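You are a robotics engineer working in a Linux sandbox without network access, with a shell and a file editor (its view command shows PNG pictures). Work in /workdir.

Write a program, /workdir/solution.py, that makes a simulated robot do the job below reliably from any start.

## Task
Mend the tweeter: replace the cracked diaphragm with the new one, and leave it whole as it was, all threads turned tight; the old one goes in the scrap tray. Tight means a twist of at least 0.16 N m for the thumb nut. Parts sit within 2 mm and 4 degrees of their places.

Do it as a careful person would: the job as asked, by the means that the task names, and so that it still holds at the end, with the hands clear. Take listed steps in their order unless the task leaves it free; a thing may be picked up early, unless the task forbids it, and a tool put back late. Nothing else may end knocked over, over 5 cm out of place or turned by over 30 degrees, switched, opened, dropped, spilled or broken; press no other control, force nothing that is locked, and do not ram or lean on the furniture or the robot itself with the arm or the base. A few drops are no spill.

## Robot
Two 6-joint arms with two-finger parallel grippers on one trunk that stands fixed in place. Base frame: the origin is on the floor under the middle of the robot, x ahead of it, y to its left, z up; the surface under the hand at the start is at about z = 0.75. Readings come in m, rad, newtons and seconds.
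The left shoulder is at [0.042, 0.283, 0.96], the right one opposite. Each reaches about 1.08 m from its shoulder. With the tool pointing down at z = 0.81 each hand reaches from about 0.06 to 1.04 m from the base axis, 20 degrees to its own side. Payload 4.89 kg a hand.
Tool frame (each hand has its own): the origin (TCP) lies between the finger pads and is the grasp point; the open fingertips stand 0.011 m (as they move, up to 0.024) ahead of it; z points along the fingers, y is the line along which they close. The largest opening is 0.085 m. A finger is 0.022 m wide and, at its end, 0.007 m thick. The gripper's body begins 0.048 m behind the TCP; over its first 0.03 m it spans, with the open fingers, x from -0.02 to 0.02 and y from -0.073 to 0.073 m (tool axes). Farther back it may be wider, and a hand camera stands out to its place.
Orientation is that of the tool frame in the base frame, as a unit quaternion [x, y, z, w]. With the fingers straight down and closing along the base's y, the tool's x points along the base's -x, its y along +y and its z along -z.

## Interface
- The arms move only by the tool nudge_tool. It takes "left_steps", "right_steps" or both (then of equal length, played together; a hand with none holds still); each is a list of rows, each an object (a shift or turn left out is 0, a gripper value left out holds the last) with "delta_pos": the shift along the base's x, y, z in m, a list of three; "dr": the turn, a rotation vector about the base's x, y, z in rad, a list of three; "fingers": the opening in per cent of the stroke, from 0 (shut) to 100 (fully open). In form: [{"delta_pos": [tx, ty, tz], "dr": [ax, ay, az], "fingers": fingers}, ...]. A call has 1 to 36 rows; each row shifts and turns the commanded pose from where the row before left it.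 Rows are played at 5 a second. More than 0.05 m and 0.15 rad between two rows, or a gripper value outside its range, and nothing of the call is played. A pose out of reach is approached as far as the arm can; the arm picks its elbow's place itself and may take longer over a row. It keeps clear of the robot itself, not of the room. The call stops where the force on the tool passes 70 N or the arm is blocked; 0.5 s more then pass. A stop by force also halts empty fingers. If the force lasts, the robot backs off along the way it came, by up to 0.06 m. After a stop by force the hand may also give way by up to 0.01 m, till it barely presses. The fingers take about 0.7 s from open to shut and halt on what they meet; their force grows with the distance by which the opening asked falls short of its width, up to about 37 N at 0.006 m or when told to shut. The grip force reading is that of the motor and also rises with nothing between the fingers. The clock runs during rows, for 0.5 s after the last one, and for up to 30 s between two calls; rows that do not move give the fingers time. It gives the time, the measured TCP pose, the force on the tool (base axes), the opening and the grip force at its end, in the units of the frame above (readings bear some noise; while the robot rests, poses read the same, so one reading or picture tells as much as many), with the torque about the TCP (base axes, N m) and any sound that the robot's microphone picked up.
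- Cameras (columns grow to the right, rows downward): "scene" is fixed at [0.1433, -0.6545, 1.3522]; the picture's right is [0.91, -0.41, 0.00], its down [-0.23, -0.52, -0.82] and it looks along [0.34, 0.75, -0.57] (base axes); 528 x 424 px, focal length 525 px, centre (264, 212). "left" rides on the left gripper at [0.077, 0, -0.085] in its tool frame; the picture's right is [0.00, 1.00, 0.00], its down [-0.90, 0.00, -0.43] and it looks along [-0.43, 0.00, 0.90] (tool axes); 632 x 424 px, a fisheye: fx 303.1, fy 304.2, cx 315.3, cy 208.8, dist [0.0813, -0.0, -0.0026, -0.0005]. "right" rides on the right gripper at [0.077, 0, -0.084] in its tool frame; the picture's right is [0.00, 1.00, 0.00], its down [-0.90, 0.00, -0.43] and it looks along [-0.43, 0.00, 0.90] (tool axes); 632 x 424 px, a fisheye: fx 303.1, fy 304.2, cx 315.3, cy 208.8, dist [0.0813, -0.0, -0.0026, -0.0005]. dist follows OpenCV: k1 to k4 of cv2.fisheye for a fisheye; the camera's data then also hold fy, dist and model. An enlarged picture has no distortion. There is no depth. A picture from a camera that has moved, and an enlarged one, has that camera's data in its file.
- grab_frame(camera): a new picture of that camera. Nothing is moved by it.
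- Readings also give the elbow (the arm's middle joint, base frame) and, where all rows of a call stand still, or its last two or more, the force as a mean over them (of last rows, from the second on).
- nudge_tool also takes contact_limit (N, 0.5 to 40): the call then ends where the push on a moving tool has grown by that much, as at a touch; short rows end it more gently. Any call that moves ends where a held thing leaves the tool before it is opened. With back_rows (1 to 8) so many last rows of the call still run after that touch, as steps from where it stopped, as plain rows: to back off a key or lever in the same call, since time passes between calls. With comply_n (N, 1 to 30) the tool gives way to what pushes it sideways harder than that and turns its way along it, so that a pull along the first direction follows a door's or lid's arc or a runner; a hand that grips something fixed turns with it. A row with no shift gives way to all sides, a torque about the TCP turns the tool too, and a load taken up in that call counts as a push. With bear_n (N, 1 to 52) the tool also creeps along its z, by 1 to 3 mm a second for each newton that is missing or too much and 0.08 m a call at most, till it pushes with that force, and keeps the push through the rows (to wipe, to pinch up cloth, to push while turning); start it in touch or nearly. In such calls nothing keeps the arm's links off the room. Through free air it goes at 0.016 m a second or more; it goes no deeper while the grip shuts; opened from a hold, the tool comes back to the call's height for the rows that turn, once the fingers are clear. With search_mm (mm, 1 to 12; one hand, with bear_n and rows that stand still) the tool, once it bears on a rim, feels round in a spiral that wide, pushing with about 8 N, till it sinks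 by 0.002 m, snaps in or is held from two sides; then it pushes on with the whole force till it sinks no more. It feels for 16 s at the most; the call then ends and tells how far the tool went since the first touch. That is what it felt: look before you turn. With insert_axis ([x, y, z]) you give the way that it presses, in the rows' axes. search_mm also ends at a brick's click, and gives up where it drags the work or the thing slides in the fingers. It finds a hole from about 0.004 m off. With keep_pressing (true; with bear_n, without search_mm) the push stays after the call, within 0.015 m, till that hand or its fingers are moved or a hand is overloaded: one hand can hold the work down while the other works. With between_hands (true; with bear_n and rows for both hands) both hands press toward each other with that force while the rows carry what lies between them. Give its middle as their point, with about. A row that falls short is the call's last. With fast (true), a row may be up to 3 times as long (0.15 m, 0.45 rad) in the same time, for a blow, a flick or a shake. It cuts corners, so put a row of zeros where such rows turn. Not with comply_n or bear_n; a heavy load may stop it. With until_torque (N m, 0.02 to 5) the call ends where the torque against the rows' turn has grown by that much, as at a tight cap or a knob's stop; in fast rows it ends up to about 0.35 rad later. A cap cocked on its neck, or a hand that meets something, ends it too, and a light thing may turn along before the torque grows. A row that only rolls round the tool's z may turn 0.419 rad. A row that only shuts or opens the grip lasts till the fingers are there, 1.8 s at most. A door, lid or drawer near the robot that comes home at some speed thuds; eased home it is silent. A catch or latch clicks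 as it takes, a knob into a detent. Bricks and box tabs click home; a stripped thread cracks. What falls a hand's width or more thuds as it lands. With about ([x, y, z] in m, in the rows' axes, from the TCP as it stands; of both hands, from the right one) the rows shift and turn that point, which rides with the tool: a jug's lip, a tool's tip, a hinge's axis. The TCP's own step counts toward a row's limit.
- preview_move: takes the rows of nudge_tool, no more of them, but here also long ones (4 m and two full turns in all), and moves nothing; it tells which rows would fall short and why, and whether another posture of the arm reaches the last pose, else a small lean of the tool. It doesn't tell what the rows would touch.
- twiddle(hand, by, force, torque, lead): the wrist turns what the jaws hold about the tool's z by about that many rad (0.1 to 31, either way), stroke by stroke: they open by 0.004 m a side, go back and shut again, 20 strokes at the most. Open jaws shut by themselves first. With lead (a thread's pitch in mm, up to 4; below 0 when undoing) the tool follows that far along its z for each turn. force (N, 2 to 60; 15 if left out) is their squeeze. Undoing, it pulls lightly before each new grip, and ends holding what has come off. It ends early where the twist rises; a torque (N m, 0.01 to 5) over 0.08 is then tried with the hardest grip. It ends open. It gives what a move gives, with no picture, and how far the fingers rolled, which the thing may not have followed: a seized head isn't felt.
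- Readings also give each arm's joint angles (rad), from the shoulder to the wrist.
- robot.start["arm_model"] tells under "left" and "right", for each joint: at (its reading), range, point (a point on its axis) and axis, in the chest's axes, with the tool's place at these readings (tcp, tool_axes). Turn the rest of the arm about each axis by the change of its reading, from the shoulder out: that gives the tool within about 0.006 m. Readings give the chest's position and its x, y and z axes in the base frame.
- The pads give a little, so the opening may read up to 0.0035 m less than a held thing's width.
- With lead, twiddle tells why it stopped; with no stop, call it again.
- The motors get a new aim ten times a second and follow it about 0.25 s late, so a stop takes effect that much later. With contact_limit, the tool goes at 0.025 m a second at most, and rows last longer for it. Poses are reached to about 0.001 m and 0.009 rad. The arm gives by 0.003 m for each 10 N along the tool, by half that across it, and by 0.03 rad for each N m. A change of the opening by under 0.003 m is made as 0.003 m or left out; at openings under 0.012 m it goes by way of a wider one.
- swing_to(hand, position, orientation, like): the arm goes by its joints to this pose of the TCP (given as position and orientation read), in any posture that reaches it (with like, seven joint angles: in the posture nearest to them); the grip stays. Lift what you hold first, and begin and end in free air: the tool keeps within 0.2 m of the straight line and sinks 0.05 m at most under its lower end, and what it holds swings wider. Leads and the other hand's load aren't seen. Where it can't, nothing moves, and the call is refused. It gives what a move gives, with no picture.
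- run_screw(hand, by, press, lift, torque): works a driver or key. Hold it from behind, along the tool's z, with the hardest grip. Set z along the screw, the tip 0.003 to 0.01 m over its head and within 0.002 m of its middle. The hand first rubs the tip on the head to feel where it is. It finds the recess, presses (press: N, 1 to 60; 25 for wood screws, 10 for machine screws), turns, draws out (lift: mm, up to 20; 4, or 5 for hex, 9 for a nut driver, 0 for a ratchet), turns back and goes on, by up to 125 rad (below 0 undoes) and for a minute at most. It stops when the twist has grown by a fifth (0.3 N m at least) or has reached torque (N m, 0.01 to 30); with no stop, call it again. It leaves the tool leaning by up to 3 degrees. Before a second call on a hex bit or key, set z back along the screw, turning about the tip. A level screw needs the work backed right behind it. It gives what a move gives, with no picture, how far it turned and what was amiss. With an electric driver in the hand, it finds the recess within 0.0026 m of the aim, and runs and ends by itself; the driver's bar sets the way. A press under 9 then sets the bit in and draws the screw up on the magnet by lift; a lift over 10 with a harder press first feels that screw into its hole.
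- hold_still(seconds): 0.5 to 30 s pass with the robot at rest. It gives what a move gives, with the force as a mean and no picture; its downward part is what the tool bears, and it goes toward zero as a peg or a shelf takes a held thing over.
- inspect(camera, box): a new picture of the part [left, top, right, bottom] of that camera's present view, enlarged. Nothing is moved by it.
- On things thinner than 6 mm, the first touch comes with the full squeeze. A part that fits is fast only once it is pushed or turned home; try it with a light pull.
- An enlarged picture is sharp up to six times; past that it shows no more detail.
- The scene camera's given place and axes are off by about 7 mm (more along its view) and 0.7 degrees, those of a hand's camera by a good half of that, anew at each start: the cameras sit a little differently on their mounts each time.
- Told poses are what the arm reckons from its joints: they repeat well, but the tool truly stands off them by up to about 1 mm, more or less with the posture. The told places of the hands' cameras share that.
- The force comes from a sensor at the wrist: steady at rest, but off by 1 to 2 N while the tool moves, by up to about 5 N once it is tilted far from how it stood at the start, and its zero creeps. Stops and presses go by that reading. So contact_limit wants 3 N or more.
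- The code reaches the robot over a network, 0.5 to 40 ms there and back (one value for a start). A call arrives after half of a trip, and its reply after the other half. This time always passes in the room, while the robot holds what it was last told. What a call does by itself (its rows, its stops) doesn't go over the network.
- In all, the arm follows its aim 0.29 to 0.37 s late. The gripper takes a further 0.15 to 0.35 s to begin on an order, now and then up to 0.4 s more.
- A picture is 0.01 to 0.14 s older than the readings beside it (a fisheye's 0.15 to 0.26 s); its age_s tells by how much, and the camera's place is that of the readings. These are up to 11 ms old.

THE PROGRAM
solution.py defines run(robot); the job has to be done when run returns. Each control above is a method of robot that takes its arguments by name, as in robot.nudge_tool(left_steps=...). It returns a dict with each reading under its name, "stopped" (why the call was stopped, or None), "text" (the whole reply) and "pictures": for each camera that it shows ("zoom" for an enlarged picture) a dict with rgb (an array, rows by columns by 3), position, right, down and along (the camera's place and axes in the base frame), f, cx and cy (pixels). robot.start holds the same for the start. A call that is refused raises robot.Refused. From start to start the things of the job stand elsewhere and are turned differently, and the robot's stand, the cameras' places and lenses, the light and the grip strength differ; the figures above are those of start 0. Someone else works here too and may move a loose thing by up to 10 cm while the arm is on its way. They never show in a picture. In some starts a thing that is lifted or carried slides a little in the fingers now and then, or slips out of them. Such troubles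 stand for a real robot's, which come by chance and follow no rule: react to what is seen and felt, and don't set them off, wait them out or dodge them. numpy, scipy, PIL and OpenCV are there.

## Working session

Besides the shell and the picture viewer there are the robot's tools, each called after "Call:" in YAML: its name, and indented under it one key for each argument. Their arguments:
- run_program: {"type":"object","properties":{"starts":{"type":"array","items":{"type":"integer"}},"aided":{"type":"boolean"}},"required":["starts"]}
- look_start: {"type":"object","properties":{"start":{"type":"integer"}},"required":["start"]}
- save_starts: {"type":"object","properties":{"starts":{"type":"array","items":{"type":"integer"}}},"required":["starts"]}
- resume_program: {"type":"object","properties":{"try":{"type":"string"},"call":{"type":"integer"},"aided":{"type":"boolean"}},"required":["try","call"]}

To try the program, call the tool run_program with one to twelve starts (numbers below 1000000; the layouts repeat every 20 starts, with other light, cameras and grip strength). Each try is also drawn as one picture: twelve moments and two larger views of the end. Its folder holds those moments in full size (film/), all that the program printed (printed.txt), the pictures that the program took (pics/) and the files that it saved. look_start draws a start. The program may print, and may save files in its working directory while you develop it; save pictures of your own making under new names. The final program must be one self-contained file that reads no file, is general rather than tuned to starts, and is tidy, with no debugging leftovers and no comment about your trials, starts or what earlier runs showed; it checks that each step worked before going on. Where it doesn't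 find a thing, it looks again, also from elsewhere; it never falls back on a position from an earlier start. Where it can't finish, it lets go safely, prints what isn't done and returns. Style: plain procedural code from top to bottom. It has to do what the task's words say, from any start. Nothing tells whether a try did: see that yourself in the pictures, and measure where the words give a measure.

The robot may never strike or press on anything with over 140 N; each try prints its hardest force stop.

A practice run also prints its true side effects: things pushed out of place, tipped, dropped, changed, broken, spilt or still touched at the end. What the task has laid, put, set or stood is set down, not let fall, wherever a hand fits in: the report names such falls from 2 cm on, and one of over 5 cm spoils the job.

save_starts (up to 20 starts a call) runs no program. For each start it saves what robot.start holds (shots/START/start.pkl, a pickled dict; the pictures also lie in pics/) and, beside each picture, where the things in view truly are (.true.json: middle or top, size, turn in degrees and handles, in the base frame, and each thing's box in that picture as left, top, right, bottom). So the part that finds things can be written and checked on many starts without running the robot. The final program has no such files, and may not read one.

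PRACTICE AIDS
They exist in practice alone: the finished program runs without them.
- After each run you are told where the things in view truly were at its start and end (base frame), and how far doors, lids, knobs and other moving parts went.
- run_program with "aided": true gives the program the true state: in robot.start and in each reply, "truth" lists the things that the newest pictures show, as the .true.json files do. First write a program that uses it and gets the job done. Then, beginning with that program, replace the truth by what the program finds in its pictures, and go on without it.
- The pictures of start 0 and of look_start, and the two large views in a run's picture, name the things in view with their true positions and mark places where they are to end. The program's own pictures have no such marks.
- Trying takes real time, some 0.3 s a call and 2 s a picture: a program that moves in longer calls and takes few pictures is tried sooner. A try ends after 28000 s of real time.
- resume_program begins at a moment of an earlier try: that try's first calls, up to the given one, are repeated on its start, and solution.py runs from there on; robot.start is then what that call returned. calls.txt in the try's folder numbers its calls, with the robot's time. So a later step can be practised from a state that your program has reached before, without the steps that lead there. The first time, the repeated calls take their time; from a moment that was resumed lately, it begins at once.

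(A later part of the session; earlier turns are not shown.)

```bash
cd /workdir/runs/; ls; for d in 011*; do grep -v -e "^go .*stop=None" -e "0.836, 0.857" -e magnet $d/printed.txt | tail -n +14| cut -c1-250; done
```

```text
002_start1
003_start5
004_start5
005_start5
006_start5
007_start5
008_start5
009_start5
010_start5
011_start10
011_start3
011_start5
roll       t=81.8 p=[0.3233 0.1625 0.8772] rv=[  0.3    0.15 140.23] F=[0.2, -0.2, 2.4] T=[-0.02, 0.06, 0.0] gap=0.0211 g=17.3 stop=None 
hold       t=85.0 p=[0.3238 0.1623 0.8886] rv=[  0.15   0.15 139.87] F=[0.6, -0.1, 0.0] T=[0.02, 0.11, -0.01] gap=0.0211 g=17.3 stop=None 
        mean [0.7, -0.13, -0.24]
touch      t=88.2 p=[0.3231 0.1624 0.8777] rv=[  0.15   0.15 139.76] F=[0.5, -0.1, -0.6] T=[0.0, 0.11, 0.0] gap=0.0211 g=17.2 stop=stopped in row 13 (left hand): the force on the tool changed by as much as was asked; the commanded pose now l []
      thumb nut [0.324, 0.162, 0.852] [0.023, 0.023, 0.021] yaw -18.0 tilt 0 [0.842, 0.863]
roll       t=91.8 p=[0.3231 0.1622 0.8769] rv=[  0.35   0.17 173.58] F=[0.7, 0.2, -0.5] T=[-0.03, 0.12, 0.03] gap=0.0211 g=16.9 stop=None 
      thumb nut [0.324, 0.162, 0.852] [0.023, 0.023, 0.021] yaw 16.0 tilt 0 [0.841, 0.862]
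go         t=93.2 p=[0.3231 0.1622 0.8769] rv=[  0.35   0.17 173.58] F=[0.3, 0.2, -0.2] T=[-0.02, 0.11, 0.0] gap=0.0211 g=17.0 stop=stopped in row 4 (left hand): the force on the tool changed by as much as was asked; the commanded pose now li []
hold       t=94.3 p=[0.3231 0.1622 0.8769] rv=[  0.35   0.17 173.58] F=[1.2, -0.1, -0.6] T=[-0.01, 0.17, 0.0] gap=0.0211 g=16.7 stop=None 
        mean [0.98, -0.06, -0.55]
roll       t=99.4 p=[0.3232 0.1624 0.8758] rv=[  0.3    0.15 140.01] F=[1.4, -0.1, -0.4] T=[0.02, 0.21, 0.01] gap=0.0317 g=0.0 stop=None 
roll       t=104.4 p=[0.3232 0.1621 0.8748] rv=[  0.52   0.17 173.58] F=[-0.2, -0.9, -0.2] T=[0.12, 0.03, 0.02] gap=0.0211 g=16.5 stop=None 
      thumb nut [0.324, 0.162, 0.851] [0.023, 0.023, 0.021] yaw 62.0 tilt 0 [0.84, 0.861]
roll       t=108.5 p=[0.3232 0.1623 0.8751] rv=[  0.15  -0.15 140.48] F=[0.0, -0.4, 0.4] T=[0.06, 0.02, 0.0] gap=0.0317 g=0.0 stop=None 
roll       t=113.9 p=[0.3234 0.162  0.8739] rv=[  0.17  -0.   173.69] F=[0.4, -0.2, -0.3] T=[0.02, 0.06, 0.02] gap=0.0211 g=16.7 stop=None 
      thumb nut [0.324, 0.162, 0.85] [0.023, 0.023, 0.021] yaw 107.0 tilt 0 [0.839, 0.86]
roll       t=117.8 p=[0.3237 0.1621 0.8741] rv=[  0.3    0.15 140.27] F=[0.1, -0.2, -0.3] T=[0.03, 0.03, 0.0] gap=0.0317 g=0.1 stop=None 
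roll       t=123.2 p=[0.3238 0.162  0.8729] rv=[ -0.     0.17 173.69] F=[0.1, -0.2, 0.0] T=[-0.03, 0.01, 0.02] gap=0.0211 g=16.3 stop=None 
      thumb nut [0.324, 0.162, 0.849] [0.023, 0.023, 0.021] yaw 152.0 tilt 0 [0.838, 0.859]
roll       t=127.0 p=[0.3239 0.1622 0.873 ] rv=[  0.3    0.15 140.48] F=[0.4, 0.2, -0.8] T=[-0.06, 0.07, -0.01] gap=0.0317 g=0.1 stop=None 
roll       t=132.5 p=[0.3234 0.1622 0.8717] rv=[  0.35   0.17 173.69] F=[0.5, 0.5, -0.2] T=[-0.1, 0.09, 0.02] gap=0.0211 g=17.1 stop=None 
      thumb nut [0.324, 0.162, 0.848] [0.023, 0.023, 0.021] yaw -163.0 tilt 0 [0.838, 0.859]
roll       t=136.5 p=[0.3238 0.1623 0.8722] rv=[  0.15   0.15 140.59] F=[0.7, 0.5, -1.1] T=[-0.07, 0.1, 0.0] gap=0.0317 g=0.1 stop=None 
roll       t=141.2 p=[0.3237 0.1618 0.871 ] rv=[ -0.     0.17 173.46] F=[0.9, 0.1, -0.5] T=[-0.1, 0.12, 0.05] gap=0.0211 g=17.0 stop=None 
      thumb nut [0.324, 0.162, 0.847] [0.023, 0.023, 0.021] yaw -118.0 tilt 0 [0.837, 0.858]
roll       t=145.2 p=[0.3237 0.162  0.871 ] rv=[  0.3    0.15 140.59] F=[0.1, 0.9, -0.9] T=[-0.14, 0.02, 0.01] gap=0.0317 g=0.1 stop=None 
grip       t=146.4 p=[0.3235 0.1618 0.871 ] rv=[  0.3    0.3  140.48] F=[-0.4, -0.4, -0.1] T=[-0.15, 0.11, -0.01] gap=0.0223 g=44.9 stop=None 
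hold       t=147.6 p=[0.3235 0.1618 0.871 ] rv=[  0.45   0.45 140.48] F=[-0.3, -0.3, -0.3] T=[-0.2, 0.13, -0.01] gap=0.0223 g=44.2 stop=None 
        mean [-0.54, -0.46, -0.43]
roll       t=148.4 p=[0.3234 0.1618 0.871 ] rv=[  0.29  -0.14 132.35] F=[0.2, 0.2, 0.0] T=[-0.07, 0.03, 0.05] gap=0.0211 g=44.9 stop=None 
roll       t=149.2 p=[0.3234 0.1617 0.871 ] rv=[  0.28  -0.14 124.56] F=[0.7, -0.1, -0.3] T=[0.01, 0.12, 0.04] gap=0.0211 g=45.2 stop=None 
roll       t=150.0 p=[0.3233 0.1617 0.871 ] rv=[  0.27  -0.14 116.4 ] F=[1.1, 0.3, -0.3] T=[-0.03, 0.16, 0.01] gap=0.0211 g=44.9 stop=None 
roll       t=150.8 p=[0.3233 0.1617 0.8709] rv=[  0.13  -0.13 108.55] F=[0.4, 0.1, -0.2] T=[-0.02, 0.06, 0.01] gap=0.0211 g=45.2 stop=None 
roll       t=151.7 p=[0.3233 0.1617 0.8709] rv=[  0.13  -0.13 100.55] F=[0.3, -0.1, -0.2] T=[0.02, 0.06, 0.01] gap=0.0211 g=44.9 stop=None 
roll       t=152.5 p=[0.3233 0.1617 0.8709] rv=[ 0.13 -0.13 92.43] F=[0.4, 0.3, -0.3] T=[-0.06, 0.09, 0.02] gap=0.0211 g=44.4 stop=None 
roll       t=153.3 p=[0.3233 0.1618 0.8709] rv=[ 0.13 -0.13 84.41] F=[0.6, -0.7, -0.8] T=[0.1, 0.1, 0.02] gap=0.0211 g=44.9 stop=None 
roll       t=154.1 p=[0.3232 0.1618 0.8709] rv=[ 0.12 -0.12 76.35] F=[0.7, 0.5, -0.3] T=[-0.07, 0.12, 0.05] gap=0.0211 g=45.1 stop=None 
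roll       t=154.9 p=[0.3232 0.1618 0.8708] rv=[ 0.12 -0.12 68.49] F=[1.1, -0.1, -0.5] T=[0.02, 0.18, 0.04] gap=0.0211 g=44.8 stop=None 
roll       t=155.7 p=[0.3232 0.1618 0.8708] rv=[ 0.12 -0.24 60.26] F=[1.0, 0.1, -0.4] T=[-0.01, 0.16, 0.04] gap=0.0211 g=45.0 stop=None 
roll       t=156.6 p=[0.3232 0.1618 0.8708] rv=[ 0.   -0.12 52.21] F=[0.2, 0.1, 0.0] T=[-0.01, 0.05, 0.05] gap=0.0211 g=44.8 stop=None 
roll       t=157.5 p=[0.3232 0.1618 0.8708] rv=[ 0.   -0.12 44.31] F=[0.2, 0.5, 0.3] T=[-0.06, 0.06, 0.03] gap=0.0211 g=44.9 stop=None 
roll       t=158.3 p=[0.3232 0.1618 0.8707] rv=[ 0.   -0.12 36.25] F=[0.6, -0.3, -0.2] T=[0.04, 0.11, 0.04] gap=0.0211 g=44.7 stop=None 
roll       t=159.1 p=[0.3232 0.1618 0.8707] rv=[ 0.   -0.12 28.38] F=[0.3, 0.5, 0.2] T=[-0.05, 0.08, 0.04] gap=0.0211 g=44.8 stop=None 
roll       t=160.7 p=[0.3232 0.1619 0.8707] rv=[ 0.   -0.12 20.15] F=[0.3, 0.0, -0.2] T=[-0.02, 0.03, 0.0] gap=0.0211 g=45.0 stop=None 
roll       t=161.6 p=[0.3232 0.1619 0.8707] rv=[-0.11 -0.11 12.06] F=[0.7, 0.5, -4.3] T=[-0.15, 0.06, 0.03] gap=0.0211 g=44.5 stop=None 
roll       t=162.4 p=[0.3232 0.1619 0.8707] rv=[-0.11 -0.11  4.24] F=[0.9, -0.5, -3.4] T=[0.03, 0.13, 0.04] gap=0.0211 g=44.7 stop=None 
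roll       t=163.2 p=[0.3232 0.1619 0.8706] rv=[-0.11 -0.11 -3.78] F=[1.1, -0.5, -3.8] T=[0.02, 0.17, 0.0] gap=0.0211 g=44.9 stop=None 
roll       t=164.0 p=[0.3232 0.1619 0.8706] rv=[ -0.11  -0.11 -12.05] F=[0.2, -0.3, -3.6] T=[0.0, 0.03, 0.04] gap=0.0211 g=44.8 stop=None 
roll       t=164.8 p=[0.3232 0.162  0.8706] rv=[ -0.12  -0.12 -19.7 ] F=[0.6, -0.1, -3.6] T=[-0.02, 0.09, 0.05] gap=0.0211 g=44.8 stop=None 
roll       t=165.6 p=[0.3232 0.162  0.8706] rv=[ -0.12  -0.12 -28.02] F=[0.6, 0.1, -3.1] T=[-0.06, 0.09, 0.04] gap=0.0211 g=45.1 stop=None 
roll       t=166.4 p=[0.3232 0.162  0.8706] rv=[ -0.12  -0.12 -35.75] F=[0.1, 0.0, -3.6] T=[-0.06, 0.0, 0.01] gap=0.0211 g=45.1 stop=None 
roll       t=167.3 p=[0.3233 0.162  0.8705] rv=[ -0.23   0.   -43.79] F=[-0.2, 0.2, -3.5] T=[-0.04, -0.02, 0.04] gap=0.0211 g=44.1 stop=None 
roll       t=168.1 p=[0.3233 0.162  0.8705] rv=[ -0.24   0.   -51.95] F=[1.4, -0.4, -3.6] T=[0.01, 0.16, 0.0] gap=0.0211 g=45.3 stop=None 
roll       t=168.9 p=[0.3233 0.162  0.8705] rv=[ -0.24   0.   -59.75] F=[1.0, -0.2, -3.1] T=[-0.04, 0.13, 0.03] gap=0.0211 g=44.6 stop=None 
roll       t=169.7 p=[0.3233 0.162  0.8705] rv=[ -0.24   0.   -67.82] F=[0.7, -0.4, -4.2] T=[0.02, 0.1, 0.03] gap=0.0211 g=44.5 stop=None 
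roll       t=170.5 p=[0.3233 0.1622 0.8706] rv=[ -0.25   0.   -76.19] F=[0.7, 0.2, -3.5] T=[-0.07, 0.12, 0.05] gap=0.0211 g=44.6 stop=None 
roll       t=171.3 p=[0.3233 0.1622 0.8706] rv=[ -0.25   0.   -83.84] F=[0.9, -0.4, -3.3] T=[0.01, 0.13, 0.04] gap=0.0211 g=44.8 stop=None 
roll       t=172.2 p=[0.3234 0.1622 0.8706] rv=[ -0.26   0.   -91.94] F=[0.6, 0.1, -4.0] T=[-0.06, 0.07, 0.03] gap=0.0211 g=44.9 stop=None 
roll       t=173.0 p=[0.3234 0.1622 0.8706] rv=[ -0.39   0.   -99.98] F=[-0.3, 0.0, -3.8] T=[-0.06, -0.03, 0.04] gap=0.0211 g=44.6 stop=None 
roll       t=173.8 p=[0.3234 0.1622 0.8706] rv=[  -0.4     0.13 -107.98] F=[0.3, -0.1, -3.2] T=[-0.02, 0.02, 0.03] gap=0.0211 g=44.5 stop=None 
roll       t=174.6 p=[0.3234 0.1622 0.8705] rv=[  -0.27    0.14 -115.99] F=[-0.4, -0.4, -3.3] T=[0.0, -0.06, 0.04] gap=0.0211 g=44.9 stop=None 
roll       t=175.4 p=[0.3234 0.1622 0.8705] rv=[  -0.42    0.   -124.21] F=[0.7, -0.3, -3.5] T=[0.0, 0.09, 0.03] gap=0.0211 g=45.0 stop=None 
roll       t=176.2 p=[0.3234 0.1622 0.8705] rv=[  -0.43    0.14 -131.84] F=[1.0, 0.2, -3.4] T=[-0.08, 0.12, 0.11] gap=0.0211 g=45.0 stop=None 
roll       t=177.0 p=[0.3234 0.1622 0.8705] rv=[  -0.3    -0.15 -140.23] F=[1.0, 0.0, -3.8] T=[-0.04, 0.17, 0.12] gap=0.0211 g=45.2 stop=None 
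roll       t=177.8 p=[0.3234 0.1622 0.8705] rv=[  -0.46   -0.15 -147.84] F=[0.3, -0.5, -2.9] T=[-0.01, 0.03, 0.14] gap=0.0211 g=44.4 stop=None 
roll       t=178.7 p=[0.3235 0.1622 0.8706] rv=[  -0.32   -0.16 -155.76] F=[1.2, -1.0, -3.2] T=[0.03, 0.17, 0.32] gap=0.0211 g=44.9 stop=None 
hold       t=179.8 p=[0.3235 0.1623 0.8706] rv=[  -0.48   -0.16 -156.1 ] F=[1.1, -1.0, -3.5] T=[0.11, 0.09, 0.12] gap=0.0211 g=45.1 stop=None 
        mean [1.1, -0.71, -3.15]
      tweeter cover [0.342, 0.13, 0.822] [0.1, 0.1, 0.049] yaw -90.0 tilt 0 [0.798, 0.847]
grip       t=181.9 p=[0.3233 0.1624 0.8715] rv=[  -0.48   -0.16 -156.1 ] F=[0.7, 0.2, 0.2] T=[-0.02, 0.11, 0.0] gap=0.0324 g=0.0 stop=None 
hold       t=183.1 p=[0.3233 0.1624 0.8716] rv=[  -0.48   -0.16 -156.1 ] F=[0.7, 0.3, 0.1] T=[-0.04, 0.13, 0.0] gap=0.0324 g=0.1 stop=None 
        mean [0.77, 0.32, 0.05]
roll       t=82.2 p=[0.4241 0.2122 0.8774] rv=[ -0.31   0.16 152.23] F=[2.0, -0.8, 2.5] T=[-0.02, 0.11, 0.01] gap=0.0212 g=18.7 stop=None 
hold       t=85.4 p=[0.4235 0.2122 0.8882] rv=[ -0.16   0.16 152.12] F=[0.3, 0.9, -0.7] T=[-0.12, 0.06, 0.0] gap=0.0212 g=18.5 stop=None 
        mean [0.39, 0.84, -0.64]
touch      t=88.5 p=[0.4237 0.2121 0.8775] rv=[ -0.16   0.16 152.12] F=[0.2, 0.7, -0.2] T=[-0.1, 0.04, 0.01] gap=0.0212 g=18.0 stop=stopped in row 13 (left hand): the force on the tool changed by as much as was asked; the commanded pose now l []
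      thumb nut [0.423, 0.212, 0.852] [0.023, 0.023, 0.021] yaw 39.0 tilt 0 [0.842, 0.863]
roll       t=93.0 p=[0.4238 0.212  0.8768] rv=[   0.      0.17 -174.04] F=[0.8, -0.3, -0.2] T=[-0.02, 0.09, 0.04] gap=0.0212 g=18.3 stop=None 
      thumb nut [0.423, 0.212, 0.852] [0.023, 0.023, 0.021] yaw 73.0 tilt 0 [0.841, 0.862]
go         t=94.5 p=[0.4238 0.212  0.8768] rv=[   0.      0.17 -174.15] F=[0.1, 0.2, -0.6] T=[0.0, 0.11, 0.03] gap=0.0212 g=18.4 stop=stopped in row 4 (left hand): the force on the tool changed by as much as was asked; the commanded pose now li []
hold       t=95.5 p=[0.4238 0.212  0.8768] rv=[   0.      0.17 -174.15] F=[0.6, 0.2, -0.2] T=[-0.02, 0.11, 0.03] gap=0.0212 g=18.0 stop=None 
        mean [0.42, 0.2, -0.23]
roll       t=100.5 p=[0.4236 0.2122 0.8757] rv=[  0.31  -0.   151.76] F=[0.9, 0.4, 0.3] T=[-0.04, 0.12, 0.02] gap=0.0316 g=0.0 stop=None 
roll       t=105.3 p=[0.4232 0.2121 0.8748] rv=[   0.     0.  -174.5] F=[1.3, 0.8, -0.1] T=[-0.06, 0.21, 0.04] gap=0.0212 g=17.7 stop=None 
      thumb nut [0.423, 0.212, 0.851] [0.023, 0.023, 0.021] yaw 118.0 tilt 0 [0.84, 0.861]
roll       t=109.2 p=[0.4241 0.2117 0.8749] rv=[ -0.    -0.   151.87] F=[0.9, -0.1, -0.1] T=[0.01, 0.13, 0.01] gap=0.0316 g=0.1 stop=None 
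roll       t=113.8 p=[0.4231 0.2121 0.8736] rv=[   0.      0.17 -174.73] F=[-3.2, 1.2, 1.0] T=[-0.04, -0.04, 0.02] gap=0.0212 g=18.0 stop=None 
      thumb nut [0.424, 0.212, 0.85] [0.023, 0.023, 0.021] yaw 162.0 tilt 0 [0.839, 0.86]
roll       t=118.0 p=[0.4238 0.2117 0.8736] rv=[  0.16   0.16 152.23] F=[0.0, -0.2, 0.0] T=[0.03, 0.02, 0.0] gap=0.0316 g=0.1 stop=None 
roll       t=123.1 p=[0.4237 0.2124 0.8728] rv=[   0.35    0.   -174.15] F=[0.6, 0.1, 0.3] T=[-0.12, 0.07, 0.04] gap=0.0224 g=17.6 stop=None 
      thumb nut [0.424, 0.212, 0.849] [0.023, 0.023, 0.021] yaw -163.0 tilt 0 [0.838, 0.859]
roll       t=127.3 p=[0.4236 0.2124 0.8727] rv=[  0.16  -0.   151.87] F=[0.2, 0.1, -0.9] T=[-0.01, 0.04, 0.02] gap=0.0316 g=0.0 stop=None 
roll       t=131.6 p=[0.4239 0.2122 0.8722] rv=[  -0.17   -0.35 -174.5 ] F=[0.3, 0.3, 0.1] T=[-0.09, 0.02, 0.01] gap=0.0227 g=18.1 stop=None 
      thumb nut [0.424, 0.212, 0.848] [0.023, 0.023, 0.021] yaw -129.0 tilt 0 [0.837, 0.858]
roll       t=135.7 p=[0.4239 0.2122 0.8722] rv=[  0.16   0.16 152.12] F=[-0.1, 0.6, 0.0] T=[-0.07, 0.01, 0.02] gap=0.032 g=0.1 stop=None 
roll       t=140.7 p=[0.4235 0.2121 0.8711] rv=[  -0.17   -0.17 -174.15] F=[0.8, 0.2, -0.3] T=[-0.03, 0.12, 0.03] gap=0.0224 g=17.6 stop=None 
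      thumb nut [0.424, 0.212, 0.847] [0.023, 0.023, 0.021] yaw -96.0 tilt 0 [0.837, 0.858]
roll       t=144.8 p=[0.4235 0.2121 0.8712] rv=[  0.31  -0.16 152.12] F=[0.3, -0.1, -0.2] T=[0.02, 0.07, 0.01] gap=0.0316 g=0.0 stop=None 
grip       t=146.1 p=[0.4235 0.212  0.8712] rv=[  0.31  -0.16 152.12] F=[0.3, -0.6, 0.4] T=[0.04, 0.07, 0.01] gap=0.0212 g=32.9 stop=None 
hold       t=147.2 p=[0.4235 0.212  0.8712] rv=[  0.31  -0.16 152.12] F=[0.1, -0.6, 0.1] T=[0.03, 0.05, 0.01] gap=0.0212 g=31.7 stop=None 
        mean [0.15, -0.65, 0.22]
roll       t=148.1 p=[0.4235 0.212  0.8712] rv=[  0.3   -0.15 144.11] F=[0.5, 0.2, -0.2] T=[-0.04, 0.09, 0.03] gap=0.0212 g=31.1 stop=None 
roll       t=149.0 p=[0.4235 0.2119 0.8712] rv=[  0.29  -0.15 135.95] F=[0.9, 0.2, -0.5] T=[-0.02, 0.14, 0.02] gap=0.0212 g=31.8 stop=None 
roll       t=149.9 p=[0.4235 0.2119 0.8712] rv=[  0.14  -0.14 127.95] F=[0.8, 0.6, 0.5] T=[-0.09, 0.14, 0.02] gap=0.0212 g=31.3 stop=None 
roll       t=150.8 p=[0.4235 0.2119 0.8712] rv=[  0.28  -0.14 120.15] F=[1.0, 0.5, 0.3] T=[-0.04, 0.15, 0.03] gap=0.0212 g=31.7 stop=None 
roll       t=151.8 p=[0.4235 0.2119 0.8711] rv=[  0.14  -0.14 112.02] F=[0.2, 0.9, 0.3] T=[-0.11, 0.07, 0.02] gap=0.0212 g=32.4 stop=None 
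roll       t=152.7 p=[0.4234 0.2119 0.8711] rv=[  0.13  -0.13 103.9 ] F=[1.0, -0.3, -0.7] T=[0.05, 0.17, 0.02] gap=0.0212 g=31.9 stop=None 
roll       t=153.6 p=[0.4234 0.2119 0.8711] rv=[ 0.13 -0.13 95.91] F=[0.3, 0.8, 0.0] T=[-0.1, 0.06, 0.03] gap=0.0212 g=31.3 stop=None 
roll       t=154.4 p=[0.4234 0.2119 0.8711] rv=[ 0.13 -0.13 87.89] F=[0.3, 0.5, 0.0] T=[-0.06, 0.07, 0.02] gap=0.0212 g=31.6 stop=None 
roll       t=155.4 p=[0.4234 0.2119 0.871 ] rv=[ 0.12 -0.25 80.1 ] F=[0.6, 0.1, -0.1] T=[-0.03, 0.1, 0.04] gap=0.0212 g=32.2 stop=None 
roll       t=156.3 p=[0.4234 0.2119 0.871 ] rv=[ 0.12 -0.12 72.02] F=[0.2, 0.1, -0.1] T=[-0.02, 0.06, 0.02] gap=0.0212 g=32.3 stop=None 
roll       t=157.2 p=[0.4233 0.2119 0.871 ] rv=[ 0.12 -0.24 64.11] F=[0.2, 0.9, -0.3] T=[-0.12, 0.06, 0.02] gap=0.0212 g=31.3 stop=None 
roll       t=158.1 p=[0.4233 0.2119 0.871 ] rv=[ 0.12 -0.24 56.05] F=[1.0, 0.6, -0.2] T=[-0.07, 0.17, 0.03] gap=0.0212 g=31.5 stop=None 
roll       t=159.0 p=[0.4233 0.2119 0.871 ] rv=[ 0.12 -0.24 48.05] F=[0.2, 0.5, -0.2] T=[-0.04, 0.08, 0.02] gap=0.0212 g=32.0 stop=None 
roll       t=159.9 p=[0.4233 0.2119 0.8709] rv=[ 0.   -0.23 39.88] F=[1.1, 0.9, -0.3] T=[-0.11, 0.18, 0.02] gap=0.0212 g=32.0 stop=None 
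roll       t=160.8 p=[0.4233 0.212  0.8709] rv=[ 0.   -0.23 31.8 ] F=[-0.5, 1.3, 0.1] T=[-0.16, -0.04, 0.03] gap=0.0212 g=31.9 stop=None 
roll       t=161.7 p=[0.4233 0.212  0.8709] rv=[ 0.   -0.23 24.13] F=[-0.1, 0.2, 0.0] T=[-0.01, 0.01, 0.02] gap=0.0212 g=31.7 stop=None 
roll       t=162.6 p=[0.4233 0.212  0.8709] rv=[ 0.   -0.23 15.74] F=[0.4, 0.3, -0.5] T=[-0.03, 0.08, 0.03] gap=0.0212 g=31.5 stop=None 
roll       t=163.5 p=[0.4233 0.212  0.8708] rv=[ 0.   -0.23  7.8 ] F=[0.0, 0.7, 0.0] T=[-0.07, 0.03, 0.03] gap=0.0212 g=32.1 stop=None 
roll       t=164.4 p=[0.4232 0.212  0.8708] rv=[ 0.   -0.23 -0.11] F=[1.0, 0.3, -0.4] T=[-0.02, 0.14, 0.02] gap=0.0212 g=32.1 stop=None 
roll       t=165.3 p=[0.4233 0.2121 0.8708] rv=[ 0.   -0.23 -8.38] F=[0.5, 0.7, -0.2] T=[-0.09, 0.11, 0.02] gap=0.0212 g=31.9 stop=None 
roll       t=166.2 p=[0.4233 0.2121 0.8708] rv=[  0.    -0.23 -16.21] F=[0.4, 0.7, -0.1] T=[-0.08, 0.08, 0.03] gap=0.0212 g=31.6 stop=None 
roll       t=167.1 p=[0.4233 0.2121 0.8708] rv=[  0.    -0.23 -24.13] F=[0.1, 0.6, 0.3] T=[-0.04, 0.03, 0.02] gap=0.0212 g=32.1 stop=None 
roll       t=168.0 p=[0.4233 0.2121 0.8707] rv=[  0.    -0.23 -32.3 ] F=[0.1, 0.6, -0.4] T=[-0.06, 0.03, 0.03] gap=0.0212 g=31.9 stop=None 
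roll       t=168.9 p=[0.4233 0.2121 0.8707] rv=[  0.    -0.23 -40.24] F=[1.2, 0.3, 0.2] T=[-0.02, 0.2, 0.02] gap=0.0212 g=32.4 stop=None 
roll       t=169.8 p=[0.4233 0.2122 0.8707] rv=[  0.    -0.24 -48.31] F=[1.0, 0.4, -0.4] T=[-0.03, 0.17, 0.03] gap=0.0212 g=31.5 stop=None 
roll       t=171.6 p=[0.4233 0.2122 0.8707] rv=[  0.    -0.24 -56.31] F=[0.5, 0.2, 0.6] T=[-0.03, 0.08, 0.02] gap=0.0212 g=32.1 stop=None 
roll       t=172.5 p=[0.4233 0.2122 0.8707] rv=[ -0.12  -0.12 -64.11] F=[1.1, 0.0, -2.5] T=[-0.03, 0.12, 0.03] gap=0.0212 g=31.1 stop=None 
roll       t=173.4 p=[0.4234 0.2122 0.8706] rv=[ -0.12  -0.12 -72.5 ] F=[-0.1, 0.0, -3.7] T=[-0.01, -0.01, 0.07] gap=0.0212 g=31.6 stop=None 
roll       t=174.3 p=[0.4234 0.2122 0.8706] rv=[ -0.12  -0.12 -80.34] F=[0.7, -0.3, -3.1] T=[-0.01, 0.13, 0.11] gap=0.0212 g=31.6 stop=None 
roll       t=175.2 p=[0.4234 0.2122 0.8706] rv=[ -0.13  -0.13 -88.06] F=[0.3, -0.6, -3.7] T=[0.06, 0.04, 0.17] gap=0.0212 g=31.6 stop=None 
roll       t=176.2 p=[0.4235 0.2123 0.8706] rv=[ -0.13  -0.13 -95.91] F=[0.4, 0.3, -4.4] T=[-0.1, 0.09, 0.29] gap=0.0212 g=31.6 stop=None 
roll       t=177.1 p=[0.4235 0.2123 0.8707] rv=[  -0.26    0.   -103.81] F=[0.7, -0.3, -3.0] T=[-0.02, 0.13, 0.4] gap=0.0216 g=31.9 stop=None 
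hold       t=178.2 p=[0.4236 0.2124 0.8707] rv=[  -0.13    0.   -104.22] F=[1.3, 0.1, -3.7] T=[-0.11, 0.2, 0.18] gap=0.0216 g=31.9 stop=None 
        mean [1.03, -0.1, -3.28]
      tweeter cover [0.442, 0.18, 0.822] [0.1, 0.1, 0.049] yaw -90.0 tilt 0 [0.798, 0.847]
grip       t=180.4 p=[0.4238 0.2122 0.8713] rv=[  -0.26    0.   -104.7 ] F=[0.6, 0.2, -0.4] T=[-0.03, 0.09, 0.02] gap=0.0324 g=0.1 stop=None 
hold       t=181.5 p=[0.4237 0.2122 0.8713] rv=[  -0.26    0.   -104.7 ] F=[0.6, 0.3, -0.3] T=[-0.04, 0.09, 0.02] gap=0.0324 g=0.1 stop=None 
        mean [0.56, 0.17, -0.38]
roll       t=78.2 p=[0.374  0.1626 0.8771] rv=[ -0.    -0.15 143.78] F=[-1.1, -1.5, 2.4] T=[0.18, -0.15, 0.0] gap=0.0228 g=21.2 stop=None 
hold       t=81.3 p=[0.3733 0.1628 0.8882] rv=[ -0.    -0.15 143.53] F=[-0.8, -1.4, -0.5] T=[0.22, -0.11, -0.01] gap=0.0228 g=21.7 stop=None 
        mean [-0.82, -1.24, -0.57]
touch      t=84.4 p=[0.3734 0.1622 0.8776] rv=[ -0.    -0.15 143.53] F=[-0.5, -1.2, -0.7] T=[0.16, -0.03, -0.01] gap=0.0228 g=21.8 stop=stopped in row 13 (left hand): the force on the tool changed by as much as was asked; the commanded pose now l []
      thumb nut [0.373, 0.162, 0.852] [0.023, 0.023, 0.021] yaw 8.0 tilt 0 [0.842, 0.863]
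roll       t=88.4 p=[0.3734 0.1622 0.8765] rv=[ -0.    -0.   177.02] F=[-0.5, -0.4, 0.2] T=[0.13, -0.06, 0.02] gap=0.0228 g=21.3 stop=None 
      thumb nut [0.373, 0.162, 0.852] [0.023, 0.023, 0.021] yaw 41.0 tilt 0 [0.841, 0.862]
go         t=89.8 p=[0.3734 0.1622 0.8765] rv=[ -0.    -0.   177.02] F=[-0.7, -0.5, 0.2] T=[0.12, -0.01, -0.01] gap=0.0228 g=22.1 stop=stopped in row 4 (left hand): the force on the tool changed by as much as was asked; the commanded pose now li []
hold       t=90.9 p=[0.3734 0.1622 0.8765] rv=[ -0.    -0.   177.02] F=[-0.7, -0.4, 0.0] T=[0.09, -0.07, -0.01] gap=0.0228 g=21.7 stop=None 
        mean [-0.67, -0.45, -0.05]
roll       t=95.7 p=[0.3733 0.1623 0.8758] rv=[ -0.    -0.   143.17] F=[0.1, -1.2, -0.2] T=[0.18, 0.03, 0.0] gap=0.032 g=0.1 stop=None 
roll       t=100.4 p=[0.3734 0.1624 0.8749] rv=[  0.18   0.18 176.45] F=[-0.1, 0.2, -0.2] T=[0.04, 0.03, 0.0] gap=0.0224 g=16.6 stop=None 
      thumb nut [0.373, 0.162, 0.851] [0.023, 0.023, 0.021] yaw 74.0 tilt 0 [0.84, 0.861]
roll       t=104.3 p=[0.3736 0.1623 0.8751] rv=[  0.15   0.15 143.38] F=[-1.1, -0.8, 0.3] T=[0.14, -0.15, 0.0] gap=0.0316 g=0.0 stop=None 
roll       t=109.5 p=[0.3734 0.1622 0.8738] rv=[ -0.18  -0.   176.22] F=[0.0, -1.2, -0.2] T=[0.2, 0.01, 0.02] gap=0.0212 g=17.3 stop=None 
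      thumb nut [0.373, 0.162, 0.85] [0.023, 0.023, 0.021] yaw 108.0 tilt 0 [0.839, 0.86]
roll       t=113.5 p=[0.3735 0.1623 0.8736] rv=[  0.15   0.15 143.53] F=[-0.2, -1.2, 0.1] T=[0.17, -0.02, 0.0] gap=0.0316 g=0.0 stop=None 
roll       t=118.5 p=[0.3735 0.1624 0.8731] rv=[ -0.18   0.53 176.56] F=[-0.1, -0.5, 0.2] T=[0.1, -0.01, 0.02] gap=0.0228 g=20.6 stop=None 
      thumb nut [0.373, 0.162, 0.849] [0.023, 0.023, 0.021] yaw 141.0 tilt 0 [0.838, 0.859]
roll       t=122.6 p=[0.3735 0.1623 0.8732] rv=[ -0.     0.15 143.75] F=[-0.7, -1.4, -0.6] T=[0.21, -0.11, -0.01] gap=0.0316 g=0.1 stop=None 
roll       t=126.8 p=[0.3736 0.1624 0.8726] rv=[ -0.     0.18 176.68] F=[0.0, -0.5, 0.1] T=[0.1, -0.03, 0.01] gap=0.0228 g=20.4 stop=None 
      thumb nut [0.373, 0.162, 0.848] [0.023, 0.023, 0.021] yaw 174.0 tilt 0 [0.837, 0.858]
roll       t=130.8 p=[0.3736 0.1624 0.8726] rv=[  0.15   0.15 143.38] F=[-0.1, -1.2, 0.5] T=[0.19, -0.01, -0.01] gap=0.032 g=0.0 stop=None 
roll       t=135.2 p=[0.3736 0.1623 0.8714] rv=[ -0.18   0.18 176.56] F=[-0.5, -0.4, 0.2] T=[0.08, -0.08, 0.0] gap=0.022 g=17.9 stop=None 
      thumb nut [0.373, 0.162, 0.847] [0.023, 0.023, 0.021] yaw -153.0 tilt 0 [0.836, 0.858]
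roll       t=139.2 p=[0.3736 0.1623 0.871 ] rv=[  0.15   0.3  143.53] F=[-0.5, -0.8, -0.5] T=[0.12, -0.07, 0.0] gap=0.0324 g=0.0 stop=None 
grip       t=140.6 p=[0.3737 0.1623 0.8711] rv=[  0.15   0.3  143.38] F=[0.2, -0.4, -0.9] T=[0.12, 0.02, 0.0] gap=0.0212 g=37.7 stop=None 
hold       t=141.7 p=[0.3737 0.1623 0.8711] rv=[  0.15   0.3  143.38] F=[0.1, -0.1, -0.7] T=[0.09, 0.02, 0.0] gap=0.0212 g=37.6 stop=None 
        mean [-0.03, -0.19, -0.63]
roll       t=142.5 p=[0.3737 0.1623 0.871 ] rv=[  0.15   0.29 135.48] F=[-0.7, -0.7, 0.0] T=[0.13, -0.1, 0.02] gap=0.0212 g=37.9 stop=None 
roll       t=143.3 p=[0.3737 0.1623 0.871 ] rv=[  0.14   0.14 127.43] F=[0.1, -0.2, -0.5] T=[0.05, 0.0, -0.01] gap=0.0212 g=38.3 stop=None 
roll       t=144.1 p=[0.3737 0.1623 0.871 ] rv=[  0.28   0.14 119.33] F=[0.3, -0.8, 0.1] T=[0.13, 0.03, 0.01] gap=0.0212 g=38.4 stop=None 
roll       t=144.8 p=[0.3737 0.1623 0.871 ] rv=[  0.27   0.13 111.35] F=[0.5, -0.6, 0.3] T=[0.11, 0.06, 0.0] gap=0.0212 g=37.7 stop=None 
roll       t=145.6 p=[0.3737 0.1623 0.871 ] rv=[  0.26   0.13 103.07] F=[-0.1, -0.6, -0.1] T=[0.1, -0.02, 0.01] gap=0.0212 g=37.7 stop=None 
roll       t=146.4 p=[0.3737 0.1623 0.8709] rv=[ 0.26  0.13 95.51] F=[0.1, -0.2, -0.5] T=[0.05, 0.01, 0.01] gap=0.0212 g=37.5 stop=None 
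roll       t=147.2 p=[0.3737 0.1623 0.8709] rv=[ 0.25  0.13 87.41] F=[-0.3, -0.9, -0.9] T=[0.14, -0.05, 0.01] gap=0.0212 g=37.8 stop=None 
roll       t=148.0 p=[0.3737 0.1623 0.8709] rv=[ 0.    0.12 79.38] F=[-1.0, -0.7, 0.3] T=[0.13, 0.0, 0.02] gap=0.0212 g=37.9 stop=None 
roll       t=148.8 p=[0.3737 0.1623 0.8709] rv=[ 0.    0.12 71.04] F=[-0.5, -0.5, -0.2] T=[0.11, -0.09, -0.01] gap=0.0212 g=37.7 stop=None 
roll       t=149.5 p=[0.374  0.1624 0.8708] rv=[ 0.    0.12 63.34] F=[-0.2, 0.0, -0.2] T=[0.02, -0.04, 0.01] gap=0.0212 g=37.5 stop=None 
roll       t=150.3 p=[0.374  0.1624 0.8708] rv=[ 0.    0.12 54.92] F=[-0.6, -0.8, -0.4] T=[0.14, -0.08, 0.01] gap=0.0212 g=38.2 stop=None 
roll       t=151.1 p=[0.374  0.1624 0.8708] rv=[ 0.    0.12 47.03] F=[-0.6, -0.7, 0.3] T=[0.12, -0.09, 0.01] gap=0.0212 g=37.7 stop=None 
roll       t=151.9 p=[0.374  0.1624 0.8708] rv=[ 0.12  0.12 39.15] F=[0.3, -1.2, 0.1] T=[0.18, 0.05, -0.02] gap=0.0212 g=37.8 stop=None 
roll       t=152.7 p=[0.374  0.1623 0.8708] rv=[ 0.    0.12 31.32] F=[0.2, -1.0, -0.8] T=[0.17, 0.04, 0.02] gap=0.0212 g=38.1 stop=None 
roll       t=153.4 p=[0.374  0.1623 0.8707] rv=[ 0.12  0.12 23.07] F=[-0.5, -0.4, -1.0] T=[0.08, -0.07, 0.0] gap=0.0212 g=37.0 stop=None 
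roll       t=154.2 p=[0.374  0.1623 0.8707] rv=[ 0.11  0.11 15.17] F=[-0.5, -0.8, 0.0] T=[0.12, -0.07, 0.0] gap=0.0212 g=37.8 stop=None 
roll       t=155.0 p=[0.374  0.1623 0.8707] rv=[0.11 0.11 6.88] F=[-0.4, -0.5, -0.5] T=[0.08, -0.04, 0.01] gap=0.0212 g=37.9 stop=None 
roll       t=155.9 p=[0.374  0.1623 0.8707] rv=[ 0.11  0.11 -1.03] F=[0.0, -1.2, -0.6] T=[0.17, -0.01, 0.02] gap=0.0212 g=38.0 stop=None 
roll       t=156.7 p=[0.374  0.1623 0.8706] rv=[ 0.23  0.11 -8.95] F=[-0.6, -1.2, -0.6] T=[0.18, -0.08, 0.01] gap=0.0212 g=37.6 stop=None 
roll       t=157.5 p=[0.374  0.1623 0.8706] rv=[  0.23   0.12 -17.14] F=[-0.5, -0.8, 0.0] T=[0.12, -0.05, 0.02] gap=0.0212 g=37.4 stop=None 
roll       t=158.2 p=[0.374  0.1622 0.8706] rv=[  0.23   0.   -24.96] F=[-0.1, -0.7, 0.2] T=[0.12, 0.0, 0.0] gap=0.0212 g=37.7 stop=None 
roll       t=159.0 p=[0.3739 0.1622 0.8706] rv=[  0.23   0.   -32.99] F=[-0.1, -0.3, -0.5] T=[0.07, -0.01, -0.01] gap=0.0212 g=37.7 stop=None 
roll       t=159.8 p=[0.3739 0.1622 0.8706] rv=[  0.23   0.   -41.33] F=[-0.3, -0.9, -0.4] T=[0.16, -0.03, 0.02] gap=0.0212 g=38.1 stop=None 
roll       t=161.4 p=[0.3739 0.1622 0.8705] rv=[  0.24   0.   -49.18] F=[-0.1, -0.9, 0.2] T=[0.12, -0.02, -0.01] gap=0.0212 g=37.8 stop=None 
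roll       t=162.2 p=[0.3739 0.1622 0.8705] rv=[  0.24   0.   -57.13] F=[0.1, -1.1, -3.7] T=[0.11, -0.02, 0.03] gap=0.0212 g=38.1 stop=None 
roll       t=163.0 p=[0.3739 0.1622 0.8705] rv=[  0.12   0.   -64.84] F=[-0.5, -0.5, -3.3] T=[0.02, -0.07, 0.06] gap=0.0212 g=38.0 stop=None 
roll       t=163.8 p=[0.3739 0.1622 0.8705] rv=[  0.12   0.   -72.91] F=[-0.8, -0.9, -4.1] T=[0.07, -0.16, 0.12] gap=0.0212 g=37.9 stop=None 
roll       t=164.5 p=[0.3739 0.1623 0.8705] rv=[  0.12   0.   -80.59] F=[-0.5, -0.6, -3.7] T=[0.08, 0.03, 0.21] gap=0.0212 g=37.7 stop=None 
roll       t=165.3 p=[0.3739 0.1624 0.8706] rv=[  0.13   0.13 -88.54] F=[-0.3, -0.8, -3.2] T=[0.09, 0.0, 0.34] gap=0.0212 g=37.7 stop=None 
hold       t=166.4 p=[0.3739 0.1624 0.8706] rv=[  0.13   0.13 -88.79] F=[-0.7, -0.2, -2.8] T=[0.01, -0.02, 0.23] gap=0.0212 g=37.7 stop=None 
        mean [-0.06, -0.61, -3.54]
      tweeter cover [0.392, 0.13, 0.822] [0.1, 0.1, 0.049] yaw -90.0 tilt 0 [0.798, 0.847]
grip       t=168.5 p=[0.3737 0.1622 0.8717] rv=[  0.13   0.13 -89.35] F=[0.0, -0.7, -0.8] T=[0.09, 0.0, 0.0] gap=0.0324 g=0.0 stop=None 
hold       t=169.6 p=[0.3737 0.1622 0.8718] rv=[  0.13   0.   -89.35] F=[0.0, -0.5, -0.6] T=[0.09, 0.0, 0.01] gap=0.0324 g=0.1 stop=None 
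        mean [-0.12, -0.58, -0.47]
```

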